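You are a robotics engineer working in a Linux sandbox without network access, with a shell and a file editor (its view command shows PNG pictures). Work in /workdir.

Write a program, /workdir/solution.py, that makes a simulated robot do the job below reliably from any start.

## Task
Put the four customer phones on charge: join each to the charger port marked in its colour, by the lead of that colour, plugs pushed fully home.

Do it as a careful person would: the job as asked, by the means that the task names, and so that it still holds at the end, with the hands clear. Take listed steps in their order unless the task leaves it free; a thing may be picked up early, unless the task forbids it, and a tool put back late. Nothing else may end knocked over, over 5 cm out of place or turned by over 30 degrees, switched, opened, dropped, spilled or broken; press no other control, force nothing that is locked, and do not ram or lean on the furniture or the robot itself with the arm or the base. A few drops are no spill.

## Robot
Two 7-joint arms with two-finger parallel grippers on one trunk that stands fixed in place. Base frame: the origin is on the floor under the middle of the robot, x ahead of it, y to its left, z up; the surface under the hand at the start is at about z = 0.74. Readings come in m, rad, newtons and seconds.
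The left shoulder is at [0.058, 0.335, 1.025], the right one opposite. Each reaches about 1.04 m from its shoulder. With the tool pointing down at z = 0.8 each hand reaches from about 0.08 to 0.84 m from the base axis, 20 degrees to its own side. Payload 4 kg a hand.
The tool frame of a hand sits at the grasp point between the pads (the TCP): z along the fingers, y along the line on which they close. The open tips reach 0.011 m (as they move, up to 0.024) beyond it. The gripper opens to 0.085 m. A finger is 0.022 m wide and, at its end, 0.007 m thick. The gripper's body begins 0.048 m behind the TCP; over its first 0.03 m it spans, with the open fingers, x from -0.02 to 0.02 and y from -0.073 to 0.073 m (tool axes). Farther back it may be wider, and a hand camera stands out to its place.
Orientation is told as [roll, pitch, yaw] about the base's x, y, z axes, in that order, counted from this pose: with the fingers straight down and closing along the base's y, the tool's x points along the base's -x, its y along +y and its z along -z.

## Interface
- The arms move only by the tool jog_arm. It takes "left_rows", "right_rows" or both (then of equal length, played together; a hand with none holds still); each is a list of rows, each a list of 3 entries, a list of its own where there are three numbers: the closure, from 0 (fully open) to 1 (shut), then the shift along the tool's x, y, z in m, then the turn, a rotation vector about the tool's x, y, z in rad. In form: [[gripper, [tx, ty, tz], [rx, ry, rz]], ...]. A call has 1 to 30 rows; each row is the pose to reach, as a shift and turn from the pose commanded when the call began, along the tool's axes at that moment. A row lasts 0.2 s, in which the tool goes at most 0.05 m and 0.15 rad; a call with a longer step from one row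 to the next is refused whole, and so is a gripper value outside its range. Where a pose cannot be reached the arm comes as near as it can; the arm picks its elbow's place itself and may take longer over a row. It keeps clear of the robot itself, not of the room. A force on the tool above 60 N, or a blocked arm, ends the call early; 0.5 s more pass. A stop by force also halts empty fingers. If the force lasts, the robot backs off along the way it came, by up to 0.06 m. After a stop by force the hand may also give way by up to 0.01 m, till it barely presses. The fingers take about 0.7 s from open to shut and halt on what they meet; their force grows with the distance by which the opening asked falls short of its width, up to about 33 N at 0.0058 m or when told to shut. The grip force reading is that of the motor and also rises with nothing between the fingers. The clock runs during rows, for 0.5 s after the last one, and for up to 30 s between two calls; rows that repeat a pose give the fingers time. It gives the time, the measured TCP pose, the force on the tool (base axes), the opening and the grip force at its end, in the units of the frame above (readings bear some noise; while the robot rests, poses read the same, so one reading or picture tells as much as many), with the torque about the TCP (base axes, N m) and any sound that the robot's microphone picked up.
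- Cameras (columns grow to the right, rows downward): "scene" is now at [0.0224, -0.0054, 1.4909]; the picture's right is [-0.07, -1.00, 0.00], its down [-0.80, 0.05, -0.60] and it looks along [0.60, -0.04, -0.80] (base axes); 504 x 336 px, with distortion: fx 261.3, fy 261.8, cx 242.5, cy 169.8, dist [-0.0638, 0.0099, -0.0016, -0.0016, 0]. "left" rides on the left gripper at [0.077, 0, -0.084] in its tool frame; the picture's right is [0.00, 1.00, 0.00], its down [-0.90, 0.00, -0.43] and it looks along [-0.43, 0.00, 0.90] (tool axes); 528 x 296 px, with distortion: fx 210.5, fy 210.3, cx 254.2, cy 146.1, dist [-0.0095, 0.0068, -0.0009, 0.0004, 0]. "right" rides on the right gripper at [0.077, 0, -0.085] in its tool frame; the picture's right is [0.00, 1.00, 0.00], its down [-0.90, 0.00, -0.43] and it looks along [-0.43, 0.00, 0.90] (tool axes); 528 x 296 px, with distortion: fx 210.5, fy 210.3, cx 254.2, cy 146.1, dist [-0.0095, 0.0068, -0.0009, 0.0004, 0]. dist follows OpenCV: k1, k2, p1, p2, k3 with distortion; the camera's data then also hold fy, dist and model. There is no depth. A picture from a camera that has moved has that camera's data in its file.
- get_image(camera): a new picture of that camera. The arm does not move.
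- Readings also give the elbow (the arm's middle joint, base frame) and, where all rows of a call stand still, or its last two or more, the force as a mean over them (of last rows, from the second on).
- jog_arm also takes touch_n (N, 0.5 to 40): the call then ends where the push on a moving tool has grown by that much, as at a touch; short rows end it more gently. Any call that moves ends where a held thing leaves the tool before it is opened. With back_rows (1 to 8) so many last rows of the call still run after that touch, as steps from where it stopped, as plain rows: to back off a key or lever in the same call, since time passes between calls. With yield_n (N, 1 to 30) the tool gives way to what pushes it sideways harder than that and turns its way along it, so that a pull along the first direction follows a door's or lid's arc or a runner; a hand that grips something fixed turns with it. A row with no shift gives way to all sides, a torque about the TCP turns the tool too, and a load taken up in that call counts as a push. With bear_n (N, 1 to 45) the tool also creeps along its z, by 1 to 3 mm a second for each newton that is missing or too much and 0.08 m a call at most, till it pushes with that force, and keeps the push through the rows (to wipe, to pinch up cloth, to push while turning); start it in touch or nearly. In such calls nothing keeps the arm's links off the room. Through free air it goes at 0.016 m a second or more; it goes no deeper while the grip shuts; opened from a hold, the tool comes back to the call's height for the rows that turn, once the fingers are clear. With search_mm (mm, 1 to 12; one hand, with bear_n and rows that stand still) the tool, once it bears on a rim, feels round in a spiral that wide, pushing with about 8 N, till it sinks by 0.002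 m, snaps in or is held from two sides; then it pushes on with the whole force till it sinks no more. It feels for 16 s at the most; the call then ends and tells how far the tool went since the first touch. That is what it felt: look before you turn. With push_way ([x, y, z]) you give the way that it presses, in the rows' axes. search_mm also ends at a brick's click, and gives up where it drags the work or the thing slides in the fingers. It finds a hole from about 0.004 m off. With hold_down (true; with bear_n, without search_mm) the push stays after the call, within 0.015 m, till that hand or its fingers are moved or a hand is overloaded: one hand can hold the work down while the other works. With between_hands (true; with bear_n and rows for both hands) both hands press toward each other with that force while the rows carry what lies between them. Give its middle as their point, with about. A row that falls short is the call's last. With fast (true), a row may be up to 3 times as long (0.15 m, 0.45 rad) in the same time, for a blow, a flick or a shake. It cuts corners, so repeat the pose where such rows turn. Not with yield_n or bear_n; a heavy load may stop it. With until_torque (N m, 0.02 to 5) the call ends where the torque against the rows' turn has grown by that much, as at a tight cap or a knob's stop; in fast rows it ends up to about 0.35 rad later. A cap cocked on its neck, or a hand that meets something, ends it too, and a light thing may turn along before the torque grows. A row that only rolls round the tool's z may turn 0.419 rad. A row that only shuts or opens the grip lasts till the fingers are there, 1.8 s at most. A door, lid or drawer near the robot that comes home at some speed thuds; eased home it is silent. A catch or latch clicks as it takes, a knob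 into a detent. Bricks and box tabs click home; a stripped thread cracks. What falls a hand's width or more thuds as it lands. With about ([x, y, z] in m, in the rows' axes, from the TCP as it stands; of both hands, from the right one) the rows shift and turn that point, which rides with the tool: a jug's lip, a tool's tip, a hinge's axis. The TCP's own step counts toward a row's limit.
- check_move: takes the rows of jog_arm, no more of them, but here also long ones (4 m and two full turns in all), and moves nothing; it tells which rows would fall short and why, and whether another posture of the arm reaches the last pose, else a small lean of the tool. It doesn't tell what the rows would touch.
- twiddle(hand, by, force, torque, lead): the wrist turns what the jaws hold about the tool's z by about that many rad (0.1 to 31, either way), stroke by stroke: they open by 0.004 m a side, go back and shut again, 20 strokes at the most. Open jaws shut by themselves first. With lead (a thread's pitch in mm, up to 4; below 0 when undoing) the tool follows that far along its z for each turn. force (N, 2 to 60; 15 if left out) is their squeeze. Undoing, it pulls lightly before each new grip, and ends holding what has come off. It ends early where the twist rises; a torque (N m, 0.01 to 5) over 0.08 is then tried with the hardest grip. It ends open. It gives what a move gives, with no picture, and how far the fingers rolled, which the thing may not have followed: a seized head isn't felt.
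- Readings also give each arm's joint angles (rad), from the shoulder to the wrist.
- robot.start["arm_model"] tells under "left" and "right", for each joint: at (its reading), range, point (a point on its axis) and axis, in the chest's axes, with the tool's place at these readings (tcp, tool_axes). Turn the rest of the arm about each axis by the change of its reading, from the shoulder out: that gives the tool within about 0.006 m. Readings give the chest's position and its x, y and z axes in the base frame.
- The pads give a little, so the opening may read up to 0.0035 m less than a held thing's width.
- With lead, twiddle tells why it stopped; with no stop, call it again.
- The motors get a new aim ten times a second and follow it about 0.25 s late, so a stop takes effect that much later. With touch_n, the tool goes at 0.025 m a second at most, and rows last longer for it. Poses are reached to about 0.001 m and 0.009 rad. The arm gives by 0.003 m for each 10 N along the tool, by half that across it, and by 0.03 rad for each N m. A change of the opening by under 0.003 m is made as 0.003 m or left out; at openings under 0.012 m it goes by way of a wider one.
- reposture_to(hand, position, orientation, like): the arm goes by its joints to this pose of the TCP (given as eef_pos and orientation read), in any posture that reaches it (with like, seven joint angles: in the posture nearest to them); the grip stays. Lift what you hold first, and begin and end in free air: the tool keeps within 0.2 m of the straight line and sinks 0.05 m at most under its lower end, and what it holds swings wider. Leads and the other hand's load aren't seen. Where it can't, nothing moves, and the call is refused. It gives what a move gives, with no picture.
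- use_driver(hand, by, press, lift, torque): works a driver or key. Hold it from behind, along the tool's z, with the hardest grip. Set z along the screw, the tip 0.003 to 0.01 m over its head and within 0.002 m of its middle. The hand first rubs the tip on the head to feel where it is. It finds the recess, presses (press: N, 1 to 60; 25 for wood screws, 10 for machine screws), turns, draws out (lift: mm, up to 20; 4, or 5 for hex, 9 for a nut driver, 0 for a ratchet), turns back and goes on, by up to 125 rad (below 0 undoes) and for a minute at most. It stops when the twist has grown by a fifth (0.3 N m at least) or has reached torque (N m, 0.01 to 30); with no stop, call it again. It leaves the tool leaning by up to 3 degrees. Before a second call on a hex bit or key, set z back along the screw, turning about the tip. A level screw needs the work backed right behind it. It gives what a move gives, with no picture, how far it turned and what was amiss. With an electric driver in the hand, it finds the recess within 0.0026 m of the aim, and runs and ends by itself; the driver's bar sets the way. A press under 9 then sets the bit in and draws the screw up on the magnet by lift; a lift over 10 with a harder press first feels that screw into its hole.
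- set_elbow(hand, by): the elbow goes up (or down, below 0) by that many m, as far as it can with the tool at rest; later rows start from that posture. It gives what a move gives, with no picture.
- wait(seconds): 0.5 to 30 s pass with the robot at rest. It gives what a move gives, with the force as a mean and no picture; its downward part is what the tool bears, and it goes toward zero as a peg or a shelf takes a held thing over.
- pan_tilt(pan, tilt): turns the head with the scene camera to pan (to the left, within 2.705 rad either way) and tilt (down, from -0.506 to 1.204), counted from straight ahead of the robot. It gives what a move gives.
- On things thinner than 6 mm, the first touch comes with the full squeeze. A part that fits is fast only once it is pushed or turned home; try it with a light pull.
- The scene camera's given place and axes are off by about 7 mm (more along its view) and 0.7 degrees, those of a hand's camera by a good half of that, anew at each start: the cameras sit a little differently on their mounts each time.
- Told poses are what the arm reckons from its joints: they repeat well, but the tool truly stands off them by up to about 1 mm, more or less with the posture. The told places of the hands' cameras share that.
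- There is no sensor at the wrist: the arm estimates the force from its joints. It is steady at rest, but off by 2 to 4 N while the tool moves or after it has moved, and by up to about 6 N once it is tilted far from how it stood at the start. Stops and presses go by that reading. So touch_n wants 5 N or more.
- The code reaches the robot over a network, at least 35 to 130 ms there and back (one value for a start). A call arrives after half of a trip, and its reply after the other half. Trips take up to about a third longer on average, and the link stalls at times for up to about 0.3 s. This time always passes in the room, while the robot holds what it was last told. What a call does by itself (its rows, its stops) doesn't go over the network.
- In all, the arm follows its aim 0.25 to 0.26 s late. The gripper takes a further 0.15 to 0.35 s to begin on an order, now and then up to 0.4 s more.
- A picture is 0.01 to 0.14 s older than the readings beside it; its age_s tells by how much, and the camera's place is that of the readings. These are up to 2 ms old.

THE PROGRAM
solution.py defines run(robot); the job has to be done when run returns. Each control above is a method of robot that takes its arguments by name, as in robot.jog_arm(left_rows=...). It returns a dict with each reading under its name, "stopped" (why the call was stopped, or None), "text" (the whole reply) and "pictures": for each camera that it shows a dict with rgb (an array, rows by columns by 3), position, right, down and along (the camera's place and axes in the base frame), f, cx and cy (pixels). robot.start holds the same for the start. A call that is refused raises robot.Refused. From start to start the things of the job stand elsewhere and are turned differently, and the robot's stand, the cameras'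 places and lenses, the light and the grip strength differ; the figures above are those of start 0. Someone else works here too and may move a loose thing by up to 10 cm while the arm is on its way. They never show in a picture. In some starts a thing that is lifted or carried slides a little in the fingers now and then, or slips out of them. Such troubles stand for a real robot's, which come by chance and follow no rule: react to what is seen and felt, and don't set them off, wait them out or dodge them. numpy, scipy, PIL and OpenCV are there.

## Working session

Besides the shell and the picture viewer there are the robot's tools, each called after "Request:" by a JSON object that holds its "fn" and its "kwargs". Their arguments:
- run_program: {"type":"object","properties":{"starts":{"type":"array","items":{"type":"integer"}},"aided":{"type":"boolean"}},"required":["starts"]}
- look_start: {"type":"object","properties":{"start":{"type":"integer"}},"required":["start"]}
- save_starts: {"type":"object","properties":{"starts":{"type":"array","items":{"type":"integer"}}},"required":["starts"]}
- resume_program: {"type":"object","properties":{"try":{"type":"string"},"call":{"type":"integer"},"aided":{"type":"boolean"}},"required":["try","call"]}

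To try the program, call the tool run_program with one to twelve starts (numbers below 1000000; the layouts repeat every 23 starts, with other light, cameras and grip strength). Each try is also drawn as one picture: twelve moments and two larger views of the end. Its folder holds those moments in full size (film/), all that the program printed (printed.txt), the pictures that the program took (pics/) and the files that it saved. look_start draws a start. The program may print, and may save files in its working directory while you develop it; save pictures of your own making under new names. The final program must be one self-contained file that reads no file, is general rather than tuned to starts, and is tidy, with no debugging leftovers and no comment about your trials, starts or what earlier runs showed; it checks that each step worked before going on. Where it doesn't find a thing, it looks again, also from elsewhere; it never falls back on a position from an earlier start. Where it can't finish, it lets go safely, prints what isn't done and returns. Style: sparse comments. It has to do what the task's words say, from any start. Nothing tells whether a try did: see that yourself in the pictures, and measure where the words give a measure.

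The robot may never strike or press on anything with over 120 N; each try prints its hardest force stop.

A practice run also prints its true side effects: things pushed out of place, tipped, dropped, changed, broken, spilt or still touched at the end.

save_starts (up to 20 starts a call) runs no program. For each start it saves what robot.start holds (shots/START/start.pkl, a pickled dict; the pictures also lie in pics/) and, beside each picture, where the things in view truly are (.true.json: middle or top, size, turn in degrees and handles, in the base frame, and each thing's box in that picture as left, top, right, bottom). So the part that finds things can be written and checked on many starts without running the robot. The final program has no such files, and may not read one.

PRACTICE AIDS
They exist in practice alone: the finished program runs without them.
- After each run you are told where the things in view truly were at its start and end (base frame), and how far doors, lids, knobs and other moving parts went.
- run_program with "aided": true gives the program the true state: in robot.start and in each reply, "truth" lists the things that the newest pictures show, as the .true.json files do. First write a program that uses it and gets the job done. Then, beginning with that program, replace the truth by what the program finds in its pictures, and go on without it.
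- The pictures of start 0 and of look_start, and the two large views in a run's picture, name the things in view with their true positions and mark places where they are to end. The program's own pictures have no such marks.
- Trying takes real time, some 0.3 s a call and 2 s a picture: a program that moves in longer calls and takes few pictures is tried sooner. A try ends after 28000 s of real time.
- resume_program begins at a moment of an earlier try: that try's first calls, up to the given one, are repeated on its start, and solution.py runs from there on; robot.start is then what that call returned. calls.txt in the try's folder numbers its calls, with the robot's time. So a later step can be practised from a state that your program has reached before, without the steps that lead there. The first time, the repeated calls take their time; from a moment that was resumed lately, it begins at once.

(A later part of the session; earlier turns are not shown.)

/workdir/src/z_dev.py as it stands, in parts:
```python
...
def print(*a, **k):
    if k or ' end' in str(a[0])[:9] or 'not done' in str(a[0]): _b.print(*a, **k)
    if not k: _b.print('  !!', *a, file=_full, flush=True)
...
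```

Request:
{"fn": "run_program", "kwargs": {"starts": [112,113,114,115,116,117,118,119,120,121,122]}}

```text
start 112: the program ran to its end; ended at 618 s after 478 calls; force stops 0; side effects: none; picture: runs/031_start112/film.png
truly, at the start (base frame, m): green charging lead middle [0.541, 0.224, 0.742]; green wide plug middle [0.634, 0.226, 0.744], turned -105.0 degrees; green small plug middle [0.622, 0.175, 0.743], turned -105.0 degrees; red charging lead middle [0.496, 0.122, 0.742]; red wide plug middle [0.588, 0.11, 0.744], turned -113.0 degrees; red small plug middle [0.568, 0.062, 0.743], turned -113.0 degrees; yellow charging lead middle [0.465, -0.046, 0.742]; yellow wide plug middle [0.547, 0.001, 0.744], turned -76.0 degrees; yellow pin plug middle [0.562, -0.049, 0.744], turned -76.0 degrees; blue charging lead middle [0.473, -0.129, 0.742]; blue wide plug middle [0.559, -0.092, 0.744], turned -83.0 degrees; blue pin plug middle [0.569, -0.143, 0.744], turned -83.0 degrees; inner frame middle [0.485, 0.442, 0.759], turned -90.0 degrees; teal battery middle [0.569, 0.442, 0.758], turned -90.0 degrees; frame rest middle [0.569, 0.442, 0.75], turned -90.0 degrees; rose gold cover middle [0.651, 0.442, 0.759], turned -90.0 degrees
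truly, at the end (base frame, m): green charging lead middle [0.6, -0.02, 0.794]; green wide plug middle [0.646, -0.044, 0.759], turned -91.0 degrees; green small plug middle [0.712, 0.003, 0.795], turned -90.0 degrees; red charging lead middle [0.61, 0.157, 0.769]; red wide plug middle [0.646, 0.081, 0.759], turned -92.0 degrees; red small plug middle [0.712, 0.191, 0.795], turned -90.0 degrees; yellow charging lead middle [0.599, -0.056, 0.763]; yellow wide plug middle [0.646, 0.019, 0.759], turned -90.0 degrees; yellow pin plug middle [0.713, -0.091, 0.798], turned -90.0 degrees; blue charging lead middle [0.6, 0.095, 0.765]; blue wide plug middle [0.646, 0.144, 0.759], turned -90.0 degrees; blue pin plug middle [0.714, 0.097, 0.797], turned -90.0 degrees; inner frame middle [0.485, 0.442, 0.759], turned -90.0 degrees; teal battery middle [0.569, 0.442, 0.758], turned -90.0 degrees; black charger middle [0.487, -0.496, 0.751], turned -96.0 degrees; frame rest middle [0.569, 0.442, 0.75], turned -90.0 degrees
truly, parts that move: brown return box left side turns from 90 (shut) to 0 (open) degrees: 0 at the start, 0 to 0 on the way, 0 at the end; brown return box left back ear turns from 90 (shut) to 0 (open) degrees: 0 at the start, 0 to 0 on the way, 0 at the end
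the left hand was stopped: stopped in row 7 (left hand): the held thing left the tool; the commanded pose is now the measured one
the red small plug has shifted in the fingers
all four phones are on charge

start 113: the program ran to its end; ended at 599 s after 450 calls; force stops 0; side effects: none; picture: runs/031_start113/film.png
truly, at the start (base frame, m): green charging lead middle [0.463, 0.133, 0.742]; green wide plug middle [0.545, 0.177, 0.744], turned -78.0 degrees; green small plug middle [0.557, 0.126, 0.743], turned -78.0 degrees; red charging lead middle [0.457, 0.056, 0.743]; red wide plug middle [0.544, 0.089, 0.744], turned -81.0 degrees; red small plug middle [0.549, 0.041, 0.744], turned -85.0 degrees; yellow charging lead middle [0.51, -0.001, 0.742]; yellow wide plug middle [0.603, -0.013, 0.744], turned -114.0 degrees; yellow pin plug middle [0.585, -0.062, 0.744], turned -113.0 degrees; blue charging lead middle [0.498, -0.128, 0.742]; blue wide plug middle [0.59, -0.146, 0.744], turned -117.0 degrees; blue pin plug middle [0.569, -0.194, 0.744], turned -117.0 degrees; inner frame middle [0.485, 0.392, 0.759], turned -90.0 degrees; teal battery middle [0.569, 0.392, 0.758], turned -90.0 degrees; frame rest middle [0.569, 0.392, 0.75], turned -90.0 degrees; rose gold cover middle [0.651, 0.392, 0.759], turned -90.0 degrees
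truly, at the end (base frame, m): green charging lead middle [0.6, -0.07, 0.794]; green wide plug middle [0.646, -0.094, 0.759], turned -91.0 degrees; green small plug middle [0.712, -0.047, 0.795], turned -90.0 degrees; red charging lead middle [0.609, 0.105, 0.772]; red wide plug middle [0.646, 0.031, 0.759], turned -91.0 degrees; red small plug middle [0.712, 0.142, 0.795], turned -90.0 degrees; yellow charging lead middle [0.599, -0.105, 0.763]; yellow wide plug middle [0.646, -0.031, 0.759], turned -90.0 degrees; yellow pin plug middle [0.713, -0.141, 0.798], turned -90.0 degrees; blue charging lead middle [0.599, 0.045, 0.766]; blue wide plug middle [0.645, 0.094, 0.759], turned -90.0 degrees; blue pin plug middle [0.714, 0.047, 0.798], turned -90.0 degrees; inner frame middle [0.485, 0.392, 0.759], turned -90.0 degrees; teal battery middle [0.569, 0.392, 0.758], turned -90.0 degrees; frame rest middle [0.569, 0.392, 0.75], turned -90.0 degrees; shield can middle [0.467, 0.546, 0.757], turned -90.0 degrees
truly, parts that move: brown return box left side turns from 90 (shut) to 0 (open) degrees: 0 at the start, 0 to 0 on the way, 0 at the end; brown return box left back ear turns from 90 (shut) to 0 (open) degrees: 0 at the start, 0 to 0 on the way, 0 at the end
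all four phones are on charge

start 114: the program ran to its end; ended at 603 s after 482 calls; force stops 0; side effects: none; picture: runs/031_start114/film.png
truly, at the start (base frame, m): green charging lead middle [0.496, 0.133, 0.742]; green wide plug middle [0.589, 0.139, 0.744], turned -103.0 degrees; green small plug middle [0.578, 0.088, 0.743], turned -103.0 degrees; red charging lead middle [0.463, -0.022, 0.742]; red wide plug middle [0.556, -0.025, 0.744], turned -108.0 degrees; red small plug middle [0.541, -0.075, 0.743], turned -108.0 degrees; yellow charging lead middle [0.472, -0.163, 0.743]; yellow wide plug middle [0.558, -0.117, 0.744], turned -76.0 degrees; yellow pin plug middle [0.564, -0.168, 0.744], turned -74.0 degrees; blue charging lead middle [0.502, -0.228, 0.743]; blue wide plug middle [0.594, -0.244, 0.744], turned -115.0 degrees; blue pin plug middle [0.575, -0.292, 0.744], turned -116.0 degrees; inner frame middle [0.485, 0.292, 0.759], turned -90.0 degrees; teal battery middle [0.569, 0.292, 0.758], turned -90.0 degrees; frame rest middle [0.569, 0.292, 0.75], turned -90.0 degrees; rose gold cover middle [0.651, 0.292, 0.759], turned -90.0 degrees
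truly, at the end (base frame, m): green charging lead middle [0.601, -0.177, 0.791]; green wide plug middle [0.646, -0.193, 0.759], turned -91.0 degrees; green small plug middle [0.712, -0.147, 0.794], turned -90.0 degrees; red charging lead middle [0.61, 0.005, 0.771]; red wide plug middle [0.646, -0.068, 0.759], turned -91.0 degrees; red small plug middle [0.711, 0.041, 0.794], turned -89.0 degrees; yellow charging lead middle [0.6, -0.205, 0.763]; yellow wide plug middle [0.646, -0.131, 0.759], turned -90.0 degrees; yellow pin plug middle [0.714, -0.241, 0.798], turned -90.0 degrees; blue charging lead middle [0.6, -0.054, 0.763]; blue wide plug middle [0.646, -0.006, 0.759], turned -90.0 degrees; blue pin plug middle [0.714, -0.052, 0.797], turned -90.0 degrees; shield can middle [0.467, 0.446, 0.757], turned -90.0 degrees; inner frame middle [0.485, 0.292, 0.759], turned -90.0 degrees; yellow sim card middle [0.511, 0.446, 0.756], turned -90.0 degrees; small parts rest middle [0.489, 0.47, 0.748], turned -90.0 degrees
all four phones are on charge

start 115: the program ran to its end; ended at 502 s after 403 calls; force stops 0; side effects: none; picture: runs/031_start115/film.png
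truly, at the start (base frame, m): green charging lead middle [0.564, 0.187, 0.742]; green wide plug middle [0.633, 0.25, 0.744], turned -64.0 degrees; green small plug middle [0.657, 0.203, 0.743], turned -64.0 degrees; red charging lead middle [0.502, 0.071, 0.742]; red wide plug middle [0.594, 0.081, 0.744], turned -100.0 degrees; red small plug middle [0.586, 0.03, 0.743], turned -100.0 degrees; yellow charging lead middle [0.5, -0.087, 0.742]; yellow wide plug middle [0.563, -0.018, 0.744], turned -59.0 degrees; yellow pin plug middle [0.593, -0.061, 0.744], turned -59.0 degrees; blue charging lead middle [0.494, -0.177, 0.742]; blue wide plug middle [0.588, -0.177, 0.744], turned -106.0 degrees; blue pin plug middle [0.577, -0.228, 0.744], turned -106.0 degrees; inner frame middle [0.485, 0.392, 0.759], turned -90.0 degrees; teal battery middle [0.569, 0.392, 0.758], turned -90.0 degrees; frame rest middle [0.569, 0.392, 0.75], turned -90.0 degrees; rose gold cover middle [0.651, 0.392, 0.759], turned -90.0 degrees
truly, at the end (base frame, m): green charging lead middle [0.6, -0.069, 0.795]; green wide plug middle [0.646, -0.094, 0.759], turned -91.0 degrees; green small plug middle [0.712, -0.046, 0.796], turned -90.0 degrees; red charging lead middle [0.61, 0.106, 0.772]; red wide plug middle [0.646, 0.032, 0.759], turned -92.0 degrees; red small plug middle [0.712, 0.141, 0.795], turned -89.0 degrees; yellow charging lead middle [0.599, -0.106, 0.763]; yellow wide plug middle [0.646, -0.031, 0.759], turned -89.0 degrees; yellow pin plug middle [0.713, -0.141, 0.798], turned -90.0 degrees; blue charging lead middle [0.6, 0.046, 0.766]; blue wide plug middle [0.646, 0.095, 0.759], turned -90.0 degrees; blue pin plug middle [0.714, 0.047, 0.797], turned -90.0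 degrees; inner frame middle [0.485, 0.392, 0.759], turned -90.0 degrees; teal battery middle [0.569, 0.392, 0.758], turned -90.0 degrees; frame rest middle [0.569, 0.392, 0.75], turned -90.0 degrees; shield can middle [0.467, 0.546, 0.757], turned -90.0 degrees
truly, parts that move: brown return box left side turns from 90 (shut) to 0 (open) degrees: 0 at the start, 0 to 0 on the way, 0 at the end; brown return box left back ear turns from 90 (shut) to 0 (open) degrees: 0 at the start, 0 to 0 on the way, 0 at the end; brown return box left front ear turns from 90 (shut) to 0 (open) degrees: -0 at the start, -0 to -0 on the way, -0 at the end
all four phones are on charge

start 116: the program ran to its end; ended at 607 s after 454 calls; force stops 0; side effects: none; picture: runs/031_start116/film.png
truly, at the start (base frame, m): green charging lead middle [0.507, 0.147, 0.742]; green wide plug middle [0.57, 0.216, 0.744], turned -58.0 degrees; green small plug middle [0.598, 0.172, 0.743], turned -58.0 degrees; red charging lead middle [0.468, 0.066, 0.742]; red wide plug middle [0.557, 0.091, 0.744], turned -91.0 degrees; red small plug middle [0.558, 0.039, 0.743], turned -91.0 degrees; yellow charging lead middle [0.462, -0.022, 0.742]; yellow wide plug middle [0.555, -0.012, 0.744], turned -100.0 degrees; yellow pin plug middle [0.549, -0.064, 0.744], turned -100.0 degrees; blue charging lead middle [0.448, -0.157, 0.742]; blue wide plug middle [0.542, -0.157, 0.744], turned -106.0 degrees; blue pin plug middle [0.531, -0.208, 0.744], turned -106.0 degrees; inner frame middle [0.485, 0.392, 0.759], turned -90.0 degrees; teal battery middle [0.569, 0.392, 0.758], turned -90.0 degrees; frame rest middle [0.569, 0.392, 0.75], turned -90.0 degrees;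 rose gold cover middle [0.651, 0.392, 0.759], turned -90.0 degrees
truly, at the end (base frame, m): green charging lead middle [0.601, -0.077, 0.793]; green wide plug middle [0.646, -0.093, 0.759], turned -90.0 degrees; green small plug middle [0.711, -0.046, 0.795], turned -90.0 degrees; red charging lead middle [0.609, 0.105, 0.771]; red wide plug middle [0.646, 0.031, 0.759], turned -91.0 degrees; red small plug middle [0.712, 0.141, 0.794], turned -90.0 degrees; yellow charging lead middle [0.6, -0.105, 0.763]; yellow wide plug middle [0.646, -0.031, 0.759], turned -90.0 degrees; yellow pin plug middle [0.714, -0.141, 0.798], turned -90.0 degrees; blue charging lead middle [0.599, 0.046, 0.765]; blue wide plug middle [0.646, 0.094, 0.759], turned -90.0 degrees; blue pin plug middle [0.714, 0.047, 0.797], turned -90.0 degrees; inner frame middle [0.485, 0.392, 0.759], turned -90.0 degrees; teal battery middle [0.569, 0.392, 0.758], turned -90.0 degrees; frame rest middle [0.569, 0.392, 0.75], turned -90.0 degrees; shield can middle [0.467, 0.546, 0.757], turned -90.0 degrees
truly, parts that move: brown return box left side turns from 90 (shut) to 0 (open) degrees: 0 at the start, 0 to 0 on the way, 0 at the end; brown return box left back ear turns from 90 (shut) to 0 (open) degrees: 0 at the start, 0 to 0 on the way, 0 at the end; brown return box left front ear turns from 90 (shut) to 0 (open) degrees: -0 at the start, -0 to -0 on the way, -0 at the end
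the green wide plug has shifted in the fingers
all four phones are on charge

start 117: the program ran to its end; ended at 534 s after 420 calls; force stops 0; side effects: none; picture: runs/031_start117/film.png
truly, at the start (base frame, m): green charging lead middle [0.552, 0.225, 0.742]; green wide plug middle [0.645, 0.215, 0.744], turned -112.0 degrees; green small plug middle [0.626, 0.166, 0.743], turned -112.0 degrees; red charging lead middle [0.504, 0.069, 0.742]; red wide plug middle [0.588, 0.108, 0.744], turned -81.0 degrees; red small plug middle [0.597, 0.056, 0.743], turned -81.0 degrees; yellow charging lead middle [0.509, -0.041, 0.742]; yellow wide plug middle [0.596, -0.008, 0.744], turned -85.0 degrees; yellow pin plug middle [0.604, -0.059, 0.744], turned -85.0 degrees; blue charging lead middle [0.518, -0.209, 0.742]; blue wide plug middle [0.595, -0.156, 0.744], turned -71.0 degrees; blue pin plug middle [0.615, -0.205, 0.744], turned -71.0 degrees; yellow customer phone middle [0.783, -0.141, 0.798], turned -90.0 degrees; inner frame middle [0.485, 0.392, 0.759], turned -90.0 degrees; green customer phone middle [0.799, -0.047, 0.795], turned -90.0 degrees; teal battery middle [0.569, 0.392, 0.758], turned -90.0 degrees
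truly, at the end (base frame, m): green charging lead middle [0.6, -0.072, 0.793]; green wide plug middle [0.646, -0.094, 0.759], turned -91.0 degrees; green small plug middle [0.712, -0.046, 0.795], turned -90.0 degrees; red charging lead middle [0.609, 0.105, 0.772]; red wide plug middle [0.646, 0.031, 0.759], turned -90.0 degrees; red small plug middle [0.711, 0.141, 0.795], turned -89.0 degrees; yellow charging lead middle [0.6, -0.105, 0.763]; yellow wide plug middle [0.646, -0.031, 0.759], turned -90.0 degrees; yellow pin plug middle [0.714, -0.14, 0.798], turned -90.0 degrees; blue charging lead middle [0.602, 0.048, 0.761]; blue wide plug middle [0.645, 0.094, 0.759], turned -90.0 degrees; blue pin plug middle [0.714, 0.047, 0.797], turned -7.0 degrees; inner frame middle [0.485, 0.392, 0.759], turned -90.0 degrees; teal battery middle [0.569, 0.392, 0.758], turned -90.0 degrees; frame rest middle [0.569, 0.392, 0.75], turned -90.0 degrees; shield can middle [0.467, 0.546, 0.757], turned -90.0 degrees
truly, parts that move: brown return box left side turns from 90 (shut) to 0 (open) degrees: 0 at the start, 0 to 0 on the way, 0 at the end; brown return box left back ear turns from 90 (shut) to 0 (open) degrees: 0 at the start, 0 to 0 on the way, 0 at the end
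the left hand was stopped: stopped in row 7 (left hand): the held thing left the tool; the commanded pose is now the measured one
all four phones are on charge

start 118: the program ran to its end; ended at 578 s after 456 calls; force stops 0; side effects: none; picture: runs/031_start118/film.png
truly, at the start (base frame, m): green charging lead middle [0.502, 0.183, 0.742]; green wide plug middle [0.594, 0.17, 0.744], turned -114.0 degrees; green small plug middle [0.574, 0.122, 0.743], turned -114.0 degrees; red charging lead middle [0.493, 0.021, 0.742]; red wide plug middle [0.575, 0.065, 0.744], turned -78.0 degrees; red small plug middle [0.586, 0.015, 0.743], turned -78.0 degrees; yellow charging lead middle [0.471, -0.087, 0.742]; yellow wide plug middle [0.563, -0.054, 0.744], turned -77.0 degrees; yellow pin plug middle [0.56, -0.087, 0.744], turned -72.0 degrees; blue charging lead middle [0.527, -0.163, 0.742]; blue wide plug middle [0.617, -0.14, 0.744], turned -88.0 degrees; blue pin plug middle [0.621, -0.191, 0.744], turned -92.0 degrees; inner frame middle [0.485, 0.392, 0.759], turned -90.0 degrees; teal battery middle [0.569, 0.392, 0.758], turned -90.0 degrees; yellow customer phone middle [0.783, -0.141, 0.798], turned -90.0 degrees; frame rest middle [0.569, 0.392, 0.75], turned -90.0 degrees
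truly, at the end (base frame, m): green charging lead middle [0.605, -0.062, 0.798]; green wide plug middle [0.646, -0.094, 0.759], turned -91.0 degrees; green small plug middle [0.712, -0.047, 0.795], turned -89.0 degrees; red charging lead middle [0.61, 0.105, 0.768]; red wide plug middle [0.646, 0.031, 0.759], turned -90.0 degrees; red small plug middle [0.711, 0.141, 0.794], turned -90.0 degrees; yellow charging lead middle [0.598, -0.093, 0.784]; yellow wide plug middle [0.646, -0.031, 0.76], turned -90.0 degrees; yellow pin plug middle [0.714, -0.14, 0.798], turned -91.0 degrees; blue charging lead middle [0.599, 0.046, 0.764]; blue wide plug middle [0.646, 0.094, 0.759], turned -90.0 degrees; blue pin plug middle [0.713, 0.047, 0.797], turned -90.0 degrees; inner frame middle [0.485, 0.392, 0.759], turned -90.0 degrees; teal battery middle [0.569, 0.392, 0.758], turned -90.0 degrees; frame rest middle [0.569, 0.392, 0.75], turned -90.0 degrees; shield can middle [0.467, 0.546, 0.757], turned -90.0 degrees
truly, parts that move: brown return box left side turns from 90 (shut) to 0 (open) degrees: 0 at the start, 0 to 0 on the way, 0 at the end; brown return box left back ear turns from 90 (shut) to 0 (open) degrees: 0 at the start, 0 to 0 on the way, 0 at the end
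the red wide plug has shifted in the fingers
all four phones are on charge

start 119: the program ran to its end; ended at 572 s after 453 calls; force stops 0; side effects: none; picture: runs/031_start119/film.png
truly, at the start (base frame, m): green charging lead middle [0.596, 0.121, 0.742]; green wide plug middle [0.67, 0.178, 0.744], turned -69.0 degrees; green small plug middle [0.69, 0.13, 0.743], turned -69.0 degrees; red charging lead middle [0.539, -0.048, 0.742]; red wide plug middle [0.6, 0.022, 0.744], turned -57.0 degrees; red small plug middle [0.629, -0.021, 0.743], turned -57.0 degrees; yellow charging lead middle [0.498, -0.083, 0.743]; yellow wide plug middle [0.59, -0.068, 0.745], turned -98.0 degrees; yellow pin plug middle [0.588, -0.121, 0.744], turned -98.0 degrees; blue charging lead middle [0.531, -0.226, 0.742]; blue wide plug middle [0.625, -0.22, 0.744], turned -102.0 degrees; blue pin plug middle [0.617, -0.272, 0.744], turned -102.0 degrees; inner frame middle [0.485, 0.342, 0.759], turned -90.0 degrees; teal battery middle [0.569, 0.342, 0.758], turned -90.0 degrees; frame rest middle [0.569, 0.342, 0.75], turned -90.0 degrees; rose gold cover middle [0.651, 0.342, 0.759], turned -90.0 degrees
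truly, at the end (base frame, m): green charging lead middle [0.6, -0.124, 0.792]; green wide plug middle [0.646, -0.144, 0.759], turned -90.0 degrees; green small plug middle [0.712, -0.097, 0.794], turned -90.0 degrees; red charging lead middle [0.61, 0.055, 0.768]; red wide plug middle [0.646, -0.019, 0.759], turned -91.0 degrees; red small plug middle [0.711, 0.091, 0.794], turned -89.0 degrees; yellow charging lead middle [0.599, -0.156, 0.763]; yellow wide plug middle [0.645, -0.081, 0.759], turned -89.0 degrees; yellow pin plug middle [0.713, -0.191, 0.798], turned -90.0 degrees; blue charging lead middle [0.599, -0.004, 0.764]; blue wide plug middle [0.646, 0.044, 0.759], turned -90.0 degrees; blue pin plug middle [0.713, -0.003, 0.798], turned -90.0 degrees; inner frame middle [0.485, 0.342, 0.759], turned -90.0 degrees; teal battery middle [0.569, 0.342, 0.758], turned -90.0 degrees; shield can middle [0.467, 0.496, 0.757], turned -90.0 degrees; frame rest middle [0.569, 0.342, 0.75], turned -90.0 degrees
truly, parts that move: brown return box left side turns from 90 (shut) to 0 (open) degrees: 0 at the start, 0 to 0 on the way, 0 at the end
all four phones are on charge

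start 120: the program ran to its end; ended at 633 s after 498 calls; force stops 0; side effects: none; picture: runs/031_start120/film.png
truly, at the start (base frame, m): green charging lead middle [0.414, 0.038, 0.742]; green wide plug middle [0.505, 0.06, 0.744], turned -92.0 degrees; green small plug middle [0.503, 0.008, 0.743], turned -92.0 degrees; red charging lead middle [0.527, -0.053, 0.742]; red wide plug middle [0.596, 0.01, 0.744], turned -64.0 degrees; red small plug middle [0.62, -0.037, 0.743], turned -64.0 degrees; yellow charging lead middle [0.47, -0.109, 0.743]; yellow wide plug middle [0.563, -0.123, 0.745], turned -114.0 degrees; yellow pin plug middle [0.544, -0.171, 0.744], turned -115.0 degrees; blue charging lead middle [0.443, -0.226, 0.742]; blue wide plug middle [0.535, -0.211, 0.744], turned -97.0 degrees; blue pin plug middle [0.532, -0.263, 0.744], turned -97.0 degrees; inner frame middle [0.485, 0.292, 0.759], turned -90.0 degrees; teal battery middle [0.569, 0.292, 0.758], turned -90.0 degrees; frame rest middle [0.569, 0.292, 0.75], turned -90.0 degrees; rose gold cover middle [0.651, 0.292, 0.759], turned -90.0 degrees
truly, at the end (base frame, m): green charging lead middle [0.603, -0.19, 0.785]; green wide plug middle [0.647, -0.193, 0.759], turned -90.0 degrees; green small plug middle [0.711, -0.147, 0.794], turned -89.0 degrees; red charging lead middle [0.61, 0.005, 0.771]; red wide plug middle [0.646, -0.068, 0.759], turned -90.0 degrees; red small plug middle [0.711, 0.041, 0.794], turned -88.0 degrees; yellow charging lead middle [0.599, -0.206, 0.765]; yellow wide plug middle [0.646, -0.131, 0.759], turned -89.0 degrees; yellow pin plug middle [0.714, -0.241, 0.798], turned -90.0 degrees; blue charging lead middle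 [0.6, -0.055, 0.763]; blue wide plug middle [0.646, -0.006, 0.759], turned -90.0 degrees; blue pin plug middle [0.714, -0.053, 0.797], turned -90.0 degrees; shield can middle [0.467, 0.446, 0.757], turned -90.0 degrees; inner frame middle [0.485, 0.292, 0.759], turned -90.0 degrees; yellow sim card middle [0.511, 0.446, 0.756], turned -90.0 degrees; small parts rest middle [0.489, 0.47, 0.748], turned -90.0 degrees
the blue wide plug has shifted in the fingers
the green wide plug has shifted in the fingers
all four phones are on charge

start 121: the program ran to its end; ended at 545 s after 417 calls; force stops 0; side effects: none; picture: runs/031_start121/film.png
truly, at the start (base frame, m): green charging lead middle [0.521, 0.181, 0.742]; green wide plug middle [0.587, 0.248, 0.744], turned -61.0 degrees; green small plug middle [0.613, 0.203, 0.743], turned -61.0 degrees; red charging lead middle [0.529, 0.067, 0.742]; red wide plug middle [0.616, 0.101, 0.744], turned -85.0 degrees; red small plug middle [0.621, 0.049, 0.743], turned -85.0 degrees; yellow charging lead middle [0.471, -0.022, 0.742]; yellow wide plug middle [0.557, 0.016, 0.744], turned -82.0 degrees; yellow pin plug middle [0.568, -0.035, 0.744], turned -82.0 degrees; blue charging lead middle [0.502, -0.169, 0.742]; blue wide plug middle [0.566, -0.101, 0.744], turned -59.0 degrees; blue pin plug middle [0.596, -0.144, 0.744], turned -59.0 degrees; inner frame middle [0.485, 0.442, 0.759], turned -90.0 degrees; teal battery middle [0.569, 0.442, 0.758], turned -90.0 degrees; frame rest middle [0.569, 0.442, 0.75], turned -90.0 degrees; yellow customer phone middle [0.783, -0.091, 0.798], turned -90.0 degrees
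truly, at the end (base frame, m): green charging lead middle [0.601, -0.028, 0.79]; green wide plug middle [0.646, -0.044, 0.759], turned -90.0 degrees; green small plug middle [0.711, 0.004, 0.794], turned -90.0 degrees; red charging lead middle [0.612, 0.155, 0.767]; red wide plug middle [0.646, 0.081, 0.759], turned -90.0 degrees; red small plug middle [0.711, 0.191, 0.794], turned -89.0 degrees; yellow charging lead middle [0.6, -0.056, 0.763]; yellow wide plug middle [0.646, 0.019, 0.759], turned -89.0 degrees; yellow pin plug middle [0.714, -0.091, 0.798], turned -90.0 degrees; blue charging lead middle [0.599, 0.096, 0.765]; blue wide plug middle [0.646, 0.144, 0.759], turned -90.0 degrees; blue pin plug middle [0.714, 0.097, 0.798], turned -90.0 degrees; inner frame middle [0.485, 0.442, 0.759], turned -90.0 degrees; teal battery middle [0.569, 0.442, 0.758], turned -90.0 degrees; black charger middle [0.487, -0.496, 0.751], turned -96.0 degrees; frame rest middle [0.569, 0.442, 0.75], turned -90.0 degrees
truly, parts that move: brown return box left side turns from 90 (shut) to 0 (open) degrees: 0 at the start, 0 to 0 on the way, 0 at the end; brown return box left back ear turns from 90 (shut) to 0 (open) degrees: 0 at the start, 0 to 0 on the way, 0 at the end
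all four phones are on charge

start 122: the program ran to its end; ended at 739 s after 609 calls; force stops 0; side effects: none; picture: runs/031_start122/film.png
truly, at the start (base frame, m): green charging lead middle [0.517, 0.167, 0.742]; green wide plug middle [0.591, 0.224, 0.744], turned -69.0 degrees; green small plug middle [0.61, 0.175, 0.743], turned -69.0 degrees; red charging lead middle [0.471, 0.111, 0.743]; red wide plug middle [0.563, 0.131, 0.745], turned -92.0 degrees; red small plug middle [0.559, 0.08, 0.743], turned -94.0 degrees; yellow charging lead middle [0.501, 0.006, 0.742]; yellow wide plug middle [0.591, 0.032, 0.744], turned -90.0 degrees; yellow pin plug middle [0.594, -0.02, 0.744], turned -90.0 degrees; blue charging lead middle [0.537, -0.196, 0.742]; blue wide plug middle [0.607, -0.134, 0.744], turned -64.0 degrees; blue pin plug middle [0.633, -0.179, 0.744], turned -64.0 degrees; inner frame middle [0.485, 0.442, 0.759], turned -90.0 degrees; teal battery middle [0.569, 0.442, 0.758], turned -90.0 degrees; frame rest middle [0.569, 0.442, 0.75], turned -90.0 degrees; red customer phone middle [0.796, 0.191, 0.795], turned -90.0 degrees
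truly, at the end (base frame, m): green charging lead middle [0.601, -0.023, 0.795]; green wide plug middle [0.646, -0.044, 0.759], turned -91.0 degrees; green small plug middle [0.712, 0.003, 0.795], turned -90.0 degrees; red charging lead middle [0.623, 0.141, 0.795]; red wide plug middle [0.646, 0.081, 0.759], turned -89.0 degrees; red small plug middle [0.711, 0.191, 0.794], turned -90.0 degrees; yellow charging lead middle [0.599, -0.056, 0.763]; yellow wide plug middle [0.645, 0.019, 0.759], turned -90.0 degrees; yellow pin plug middle [0.714, -0.091, 0.798], turned -90.0 degrees; blue charging lead middle [0.606, 0.114, 0.808]; blue wide plug middle [0.646, 0.144, 0.759], turned -90.0 degrees; blue pin plug middle [0.714, 0.097, 0.798], turned -90.0 degrees; inner frame middle [0.485, 0.442, 0.759], turned -90.0 degrees; teal battery middle [0.569, 0.442, 0.758], turned -90.0 degrees; black charger middle [0.487, -0.496, 0.751], turned -96.0 degrees; frame rest middle [0.569, 0.442, 0.75], turned -90.0 degrees
truly, parts that move: brown return box left side turns from 90 (shut) to 0 (open) degrees: 0 at the start, 0 to 0 on the way, 0 at the end; brown return box left back ear turns from 90 (shut) to 0 (open) degrees: 0 at the start, 0 to 0 on the way, 0 at the end
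the blue pin plug has shifted in the fingers
all four phones are on charge
```

```bash
cd /workdir; python - <<'E'
import glob,cv2,numpy as np
ims=[]
for r in ('030_start111','030_start107'):
    fs=sorted(glob.glob(f'runs/{r}/pics/*.png'),key=lambda f:int(f.split('/')[-1].split('_')[0]))[-4:-2]
    print(fs)
    ims.append(np.hstack([cv2.resize(cv2.imread(f)[:200],None,fx=1.4,fy=1.4,interpolation=cv2.INTER_CUBIC) for f in fs]))
cv2.imwrite('v/a.png',np.vstack(ims))
E
```

```text
['runs/030_start111/pics/533_left.png', 'runs/030_start111/pics/534_right.png']
['runs/030_start107/pics/624_left.png', 'runs/030_start107/pics/625_right.png']
```

View /workdir/v/a.png

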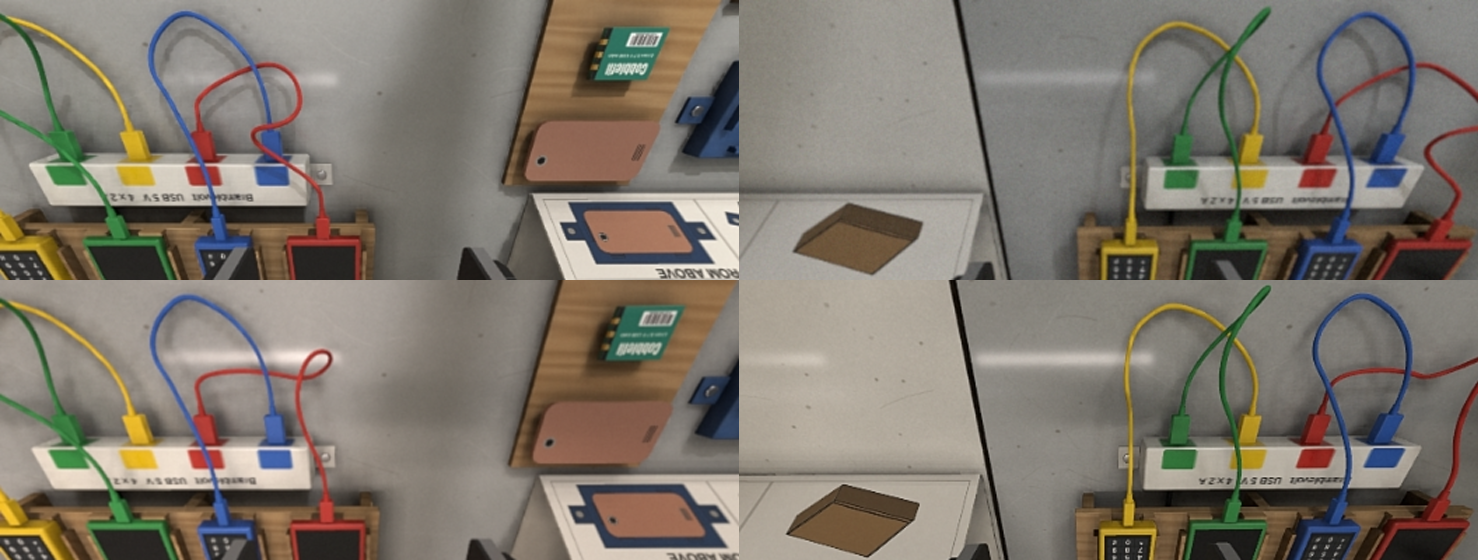

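```bash
cd /workdir; python - <<'E'
import glob,cv2,numpy as np
ims=[]
for r in ('031_start117','031_start122'):
    fs=sorted(glob.glob(f'runs/{r}/pics/*.png'),key=lambda f:int(f.split('/')[-1].split('_')[0]))[-4:-2]
    ims.append(np.hstack([cv2.resize(cv2.imread(f)[:220,c:c+300],None,fx=2.2,fy=2.2,interpolation=cv2.INTER_CUBIC) for f,c in zip(fs,(0,228))]))
cv2.imwrite('v/a.png',np.vstack(ims))
E
cmp solution.py final_v1.py && cmp solution.py runs/031_start122/solution.py && echo "tested file"; grep -n "#" solution.py; grep -n -i -E "\bdev\b|trace|truth|pickle|imwrite|[^._]open\(" solution.py; cat runs/03[01]_start*/printed.txt | sed -E 's/(red|green|blue|yellow) (wide|small|pin)//' | cut -c1-90 | sort | uniq -c; grep -l shifted runs/03[01]_start*/printed.txt | wc -l
```

```text
tested file
12:# hue (degrees) and saturation under white light
26:LEAN = -0.35  # the fingers' forward lean at a plug, which lets each hand reach across
27:GRIP_SETBACK = 0.014  # from a plug's shoulder back to the middle of the fingertips
30:POSTURE = [-1.1, 0.6, -1.5, 2.1, 0.8, 1.0, 2.4]  # joint angles of a parked arm with its elbow out
32:AIMS = 0.001 * np.array([(0, 0), (0, -1), (0, 0), (0, 1), (1, 0), (-1, 0)])  # offsets aside and up, try by try
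715:    # ---- finding things
818:    # ---- choosing places
852:    # ---- handling plugs
858:        backward = abs(wrap(plug.yaw - yaw)) > 2.1  # a forward lean would then dip the camera toward the phones
1034:    # ---- choosing what to do
659:    def open(self, gap):
     23 all four phones are on charge
      1 no loose plug of the red lead is in sight
      1 the  plug could not be gripped
     12 the  plug has shifted in the fingers
      2 the left hand was stopped: stopped in row 7 (left hand): the held thing left the tool; the
10
```

View /workdir/v/a.png

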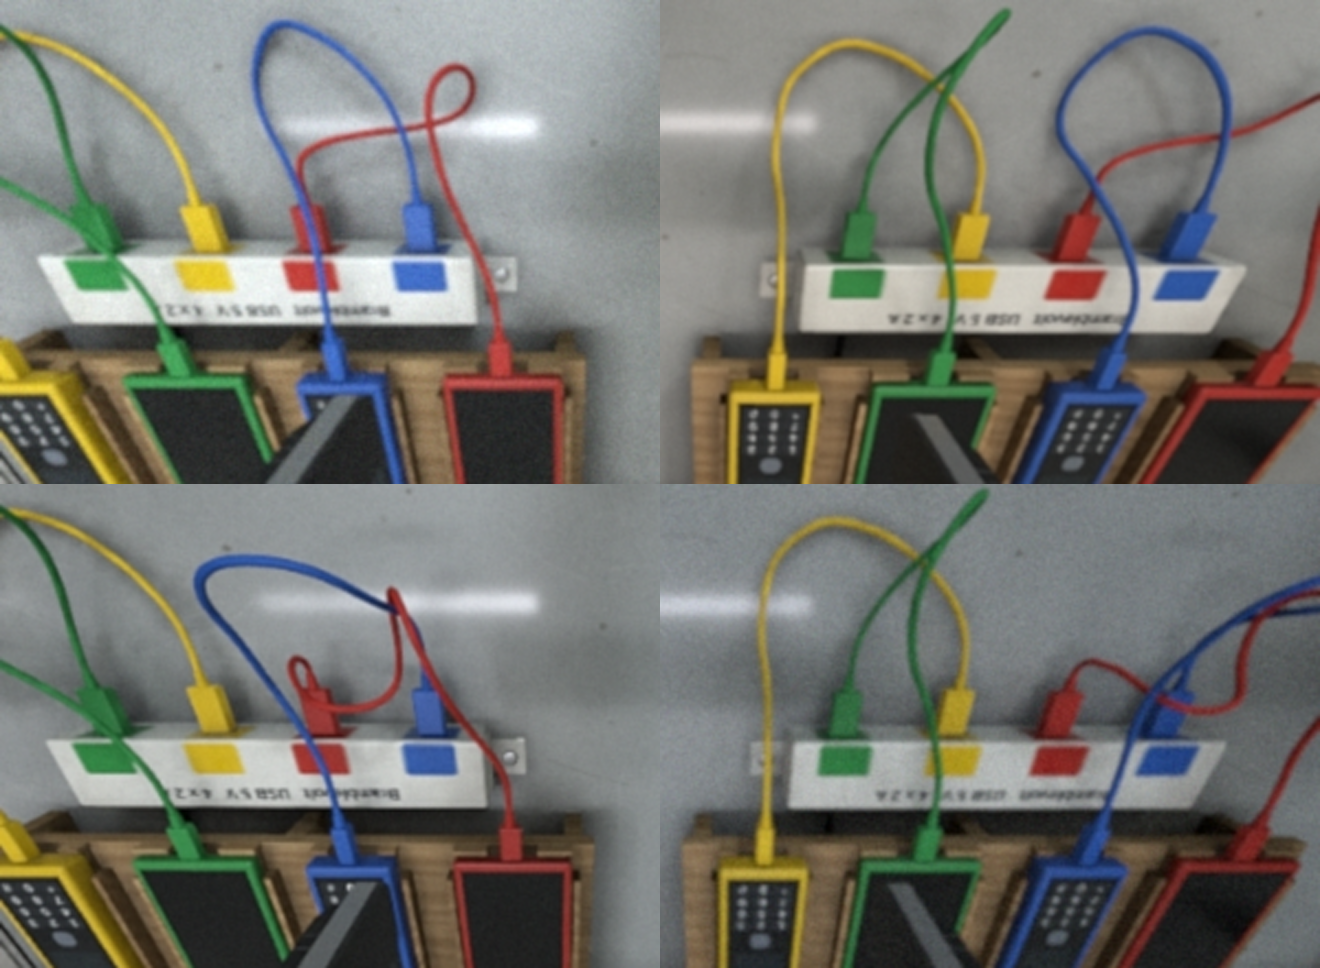

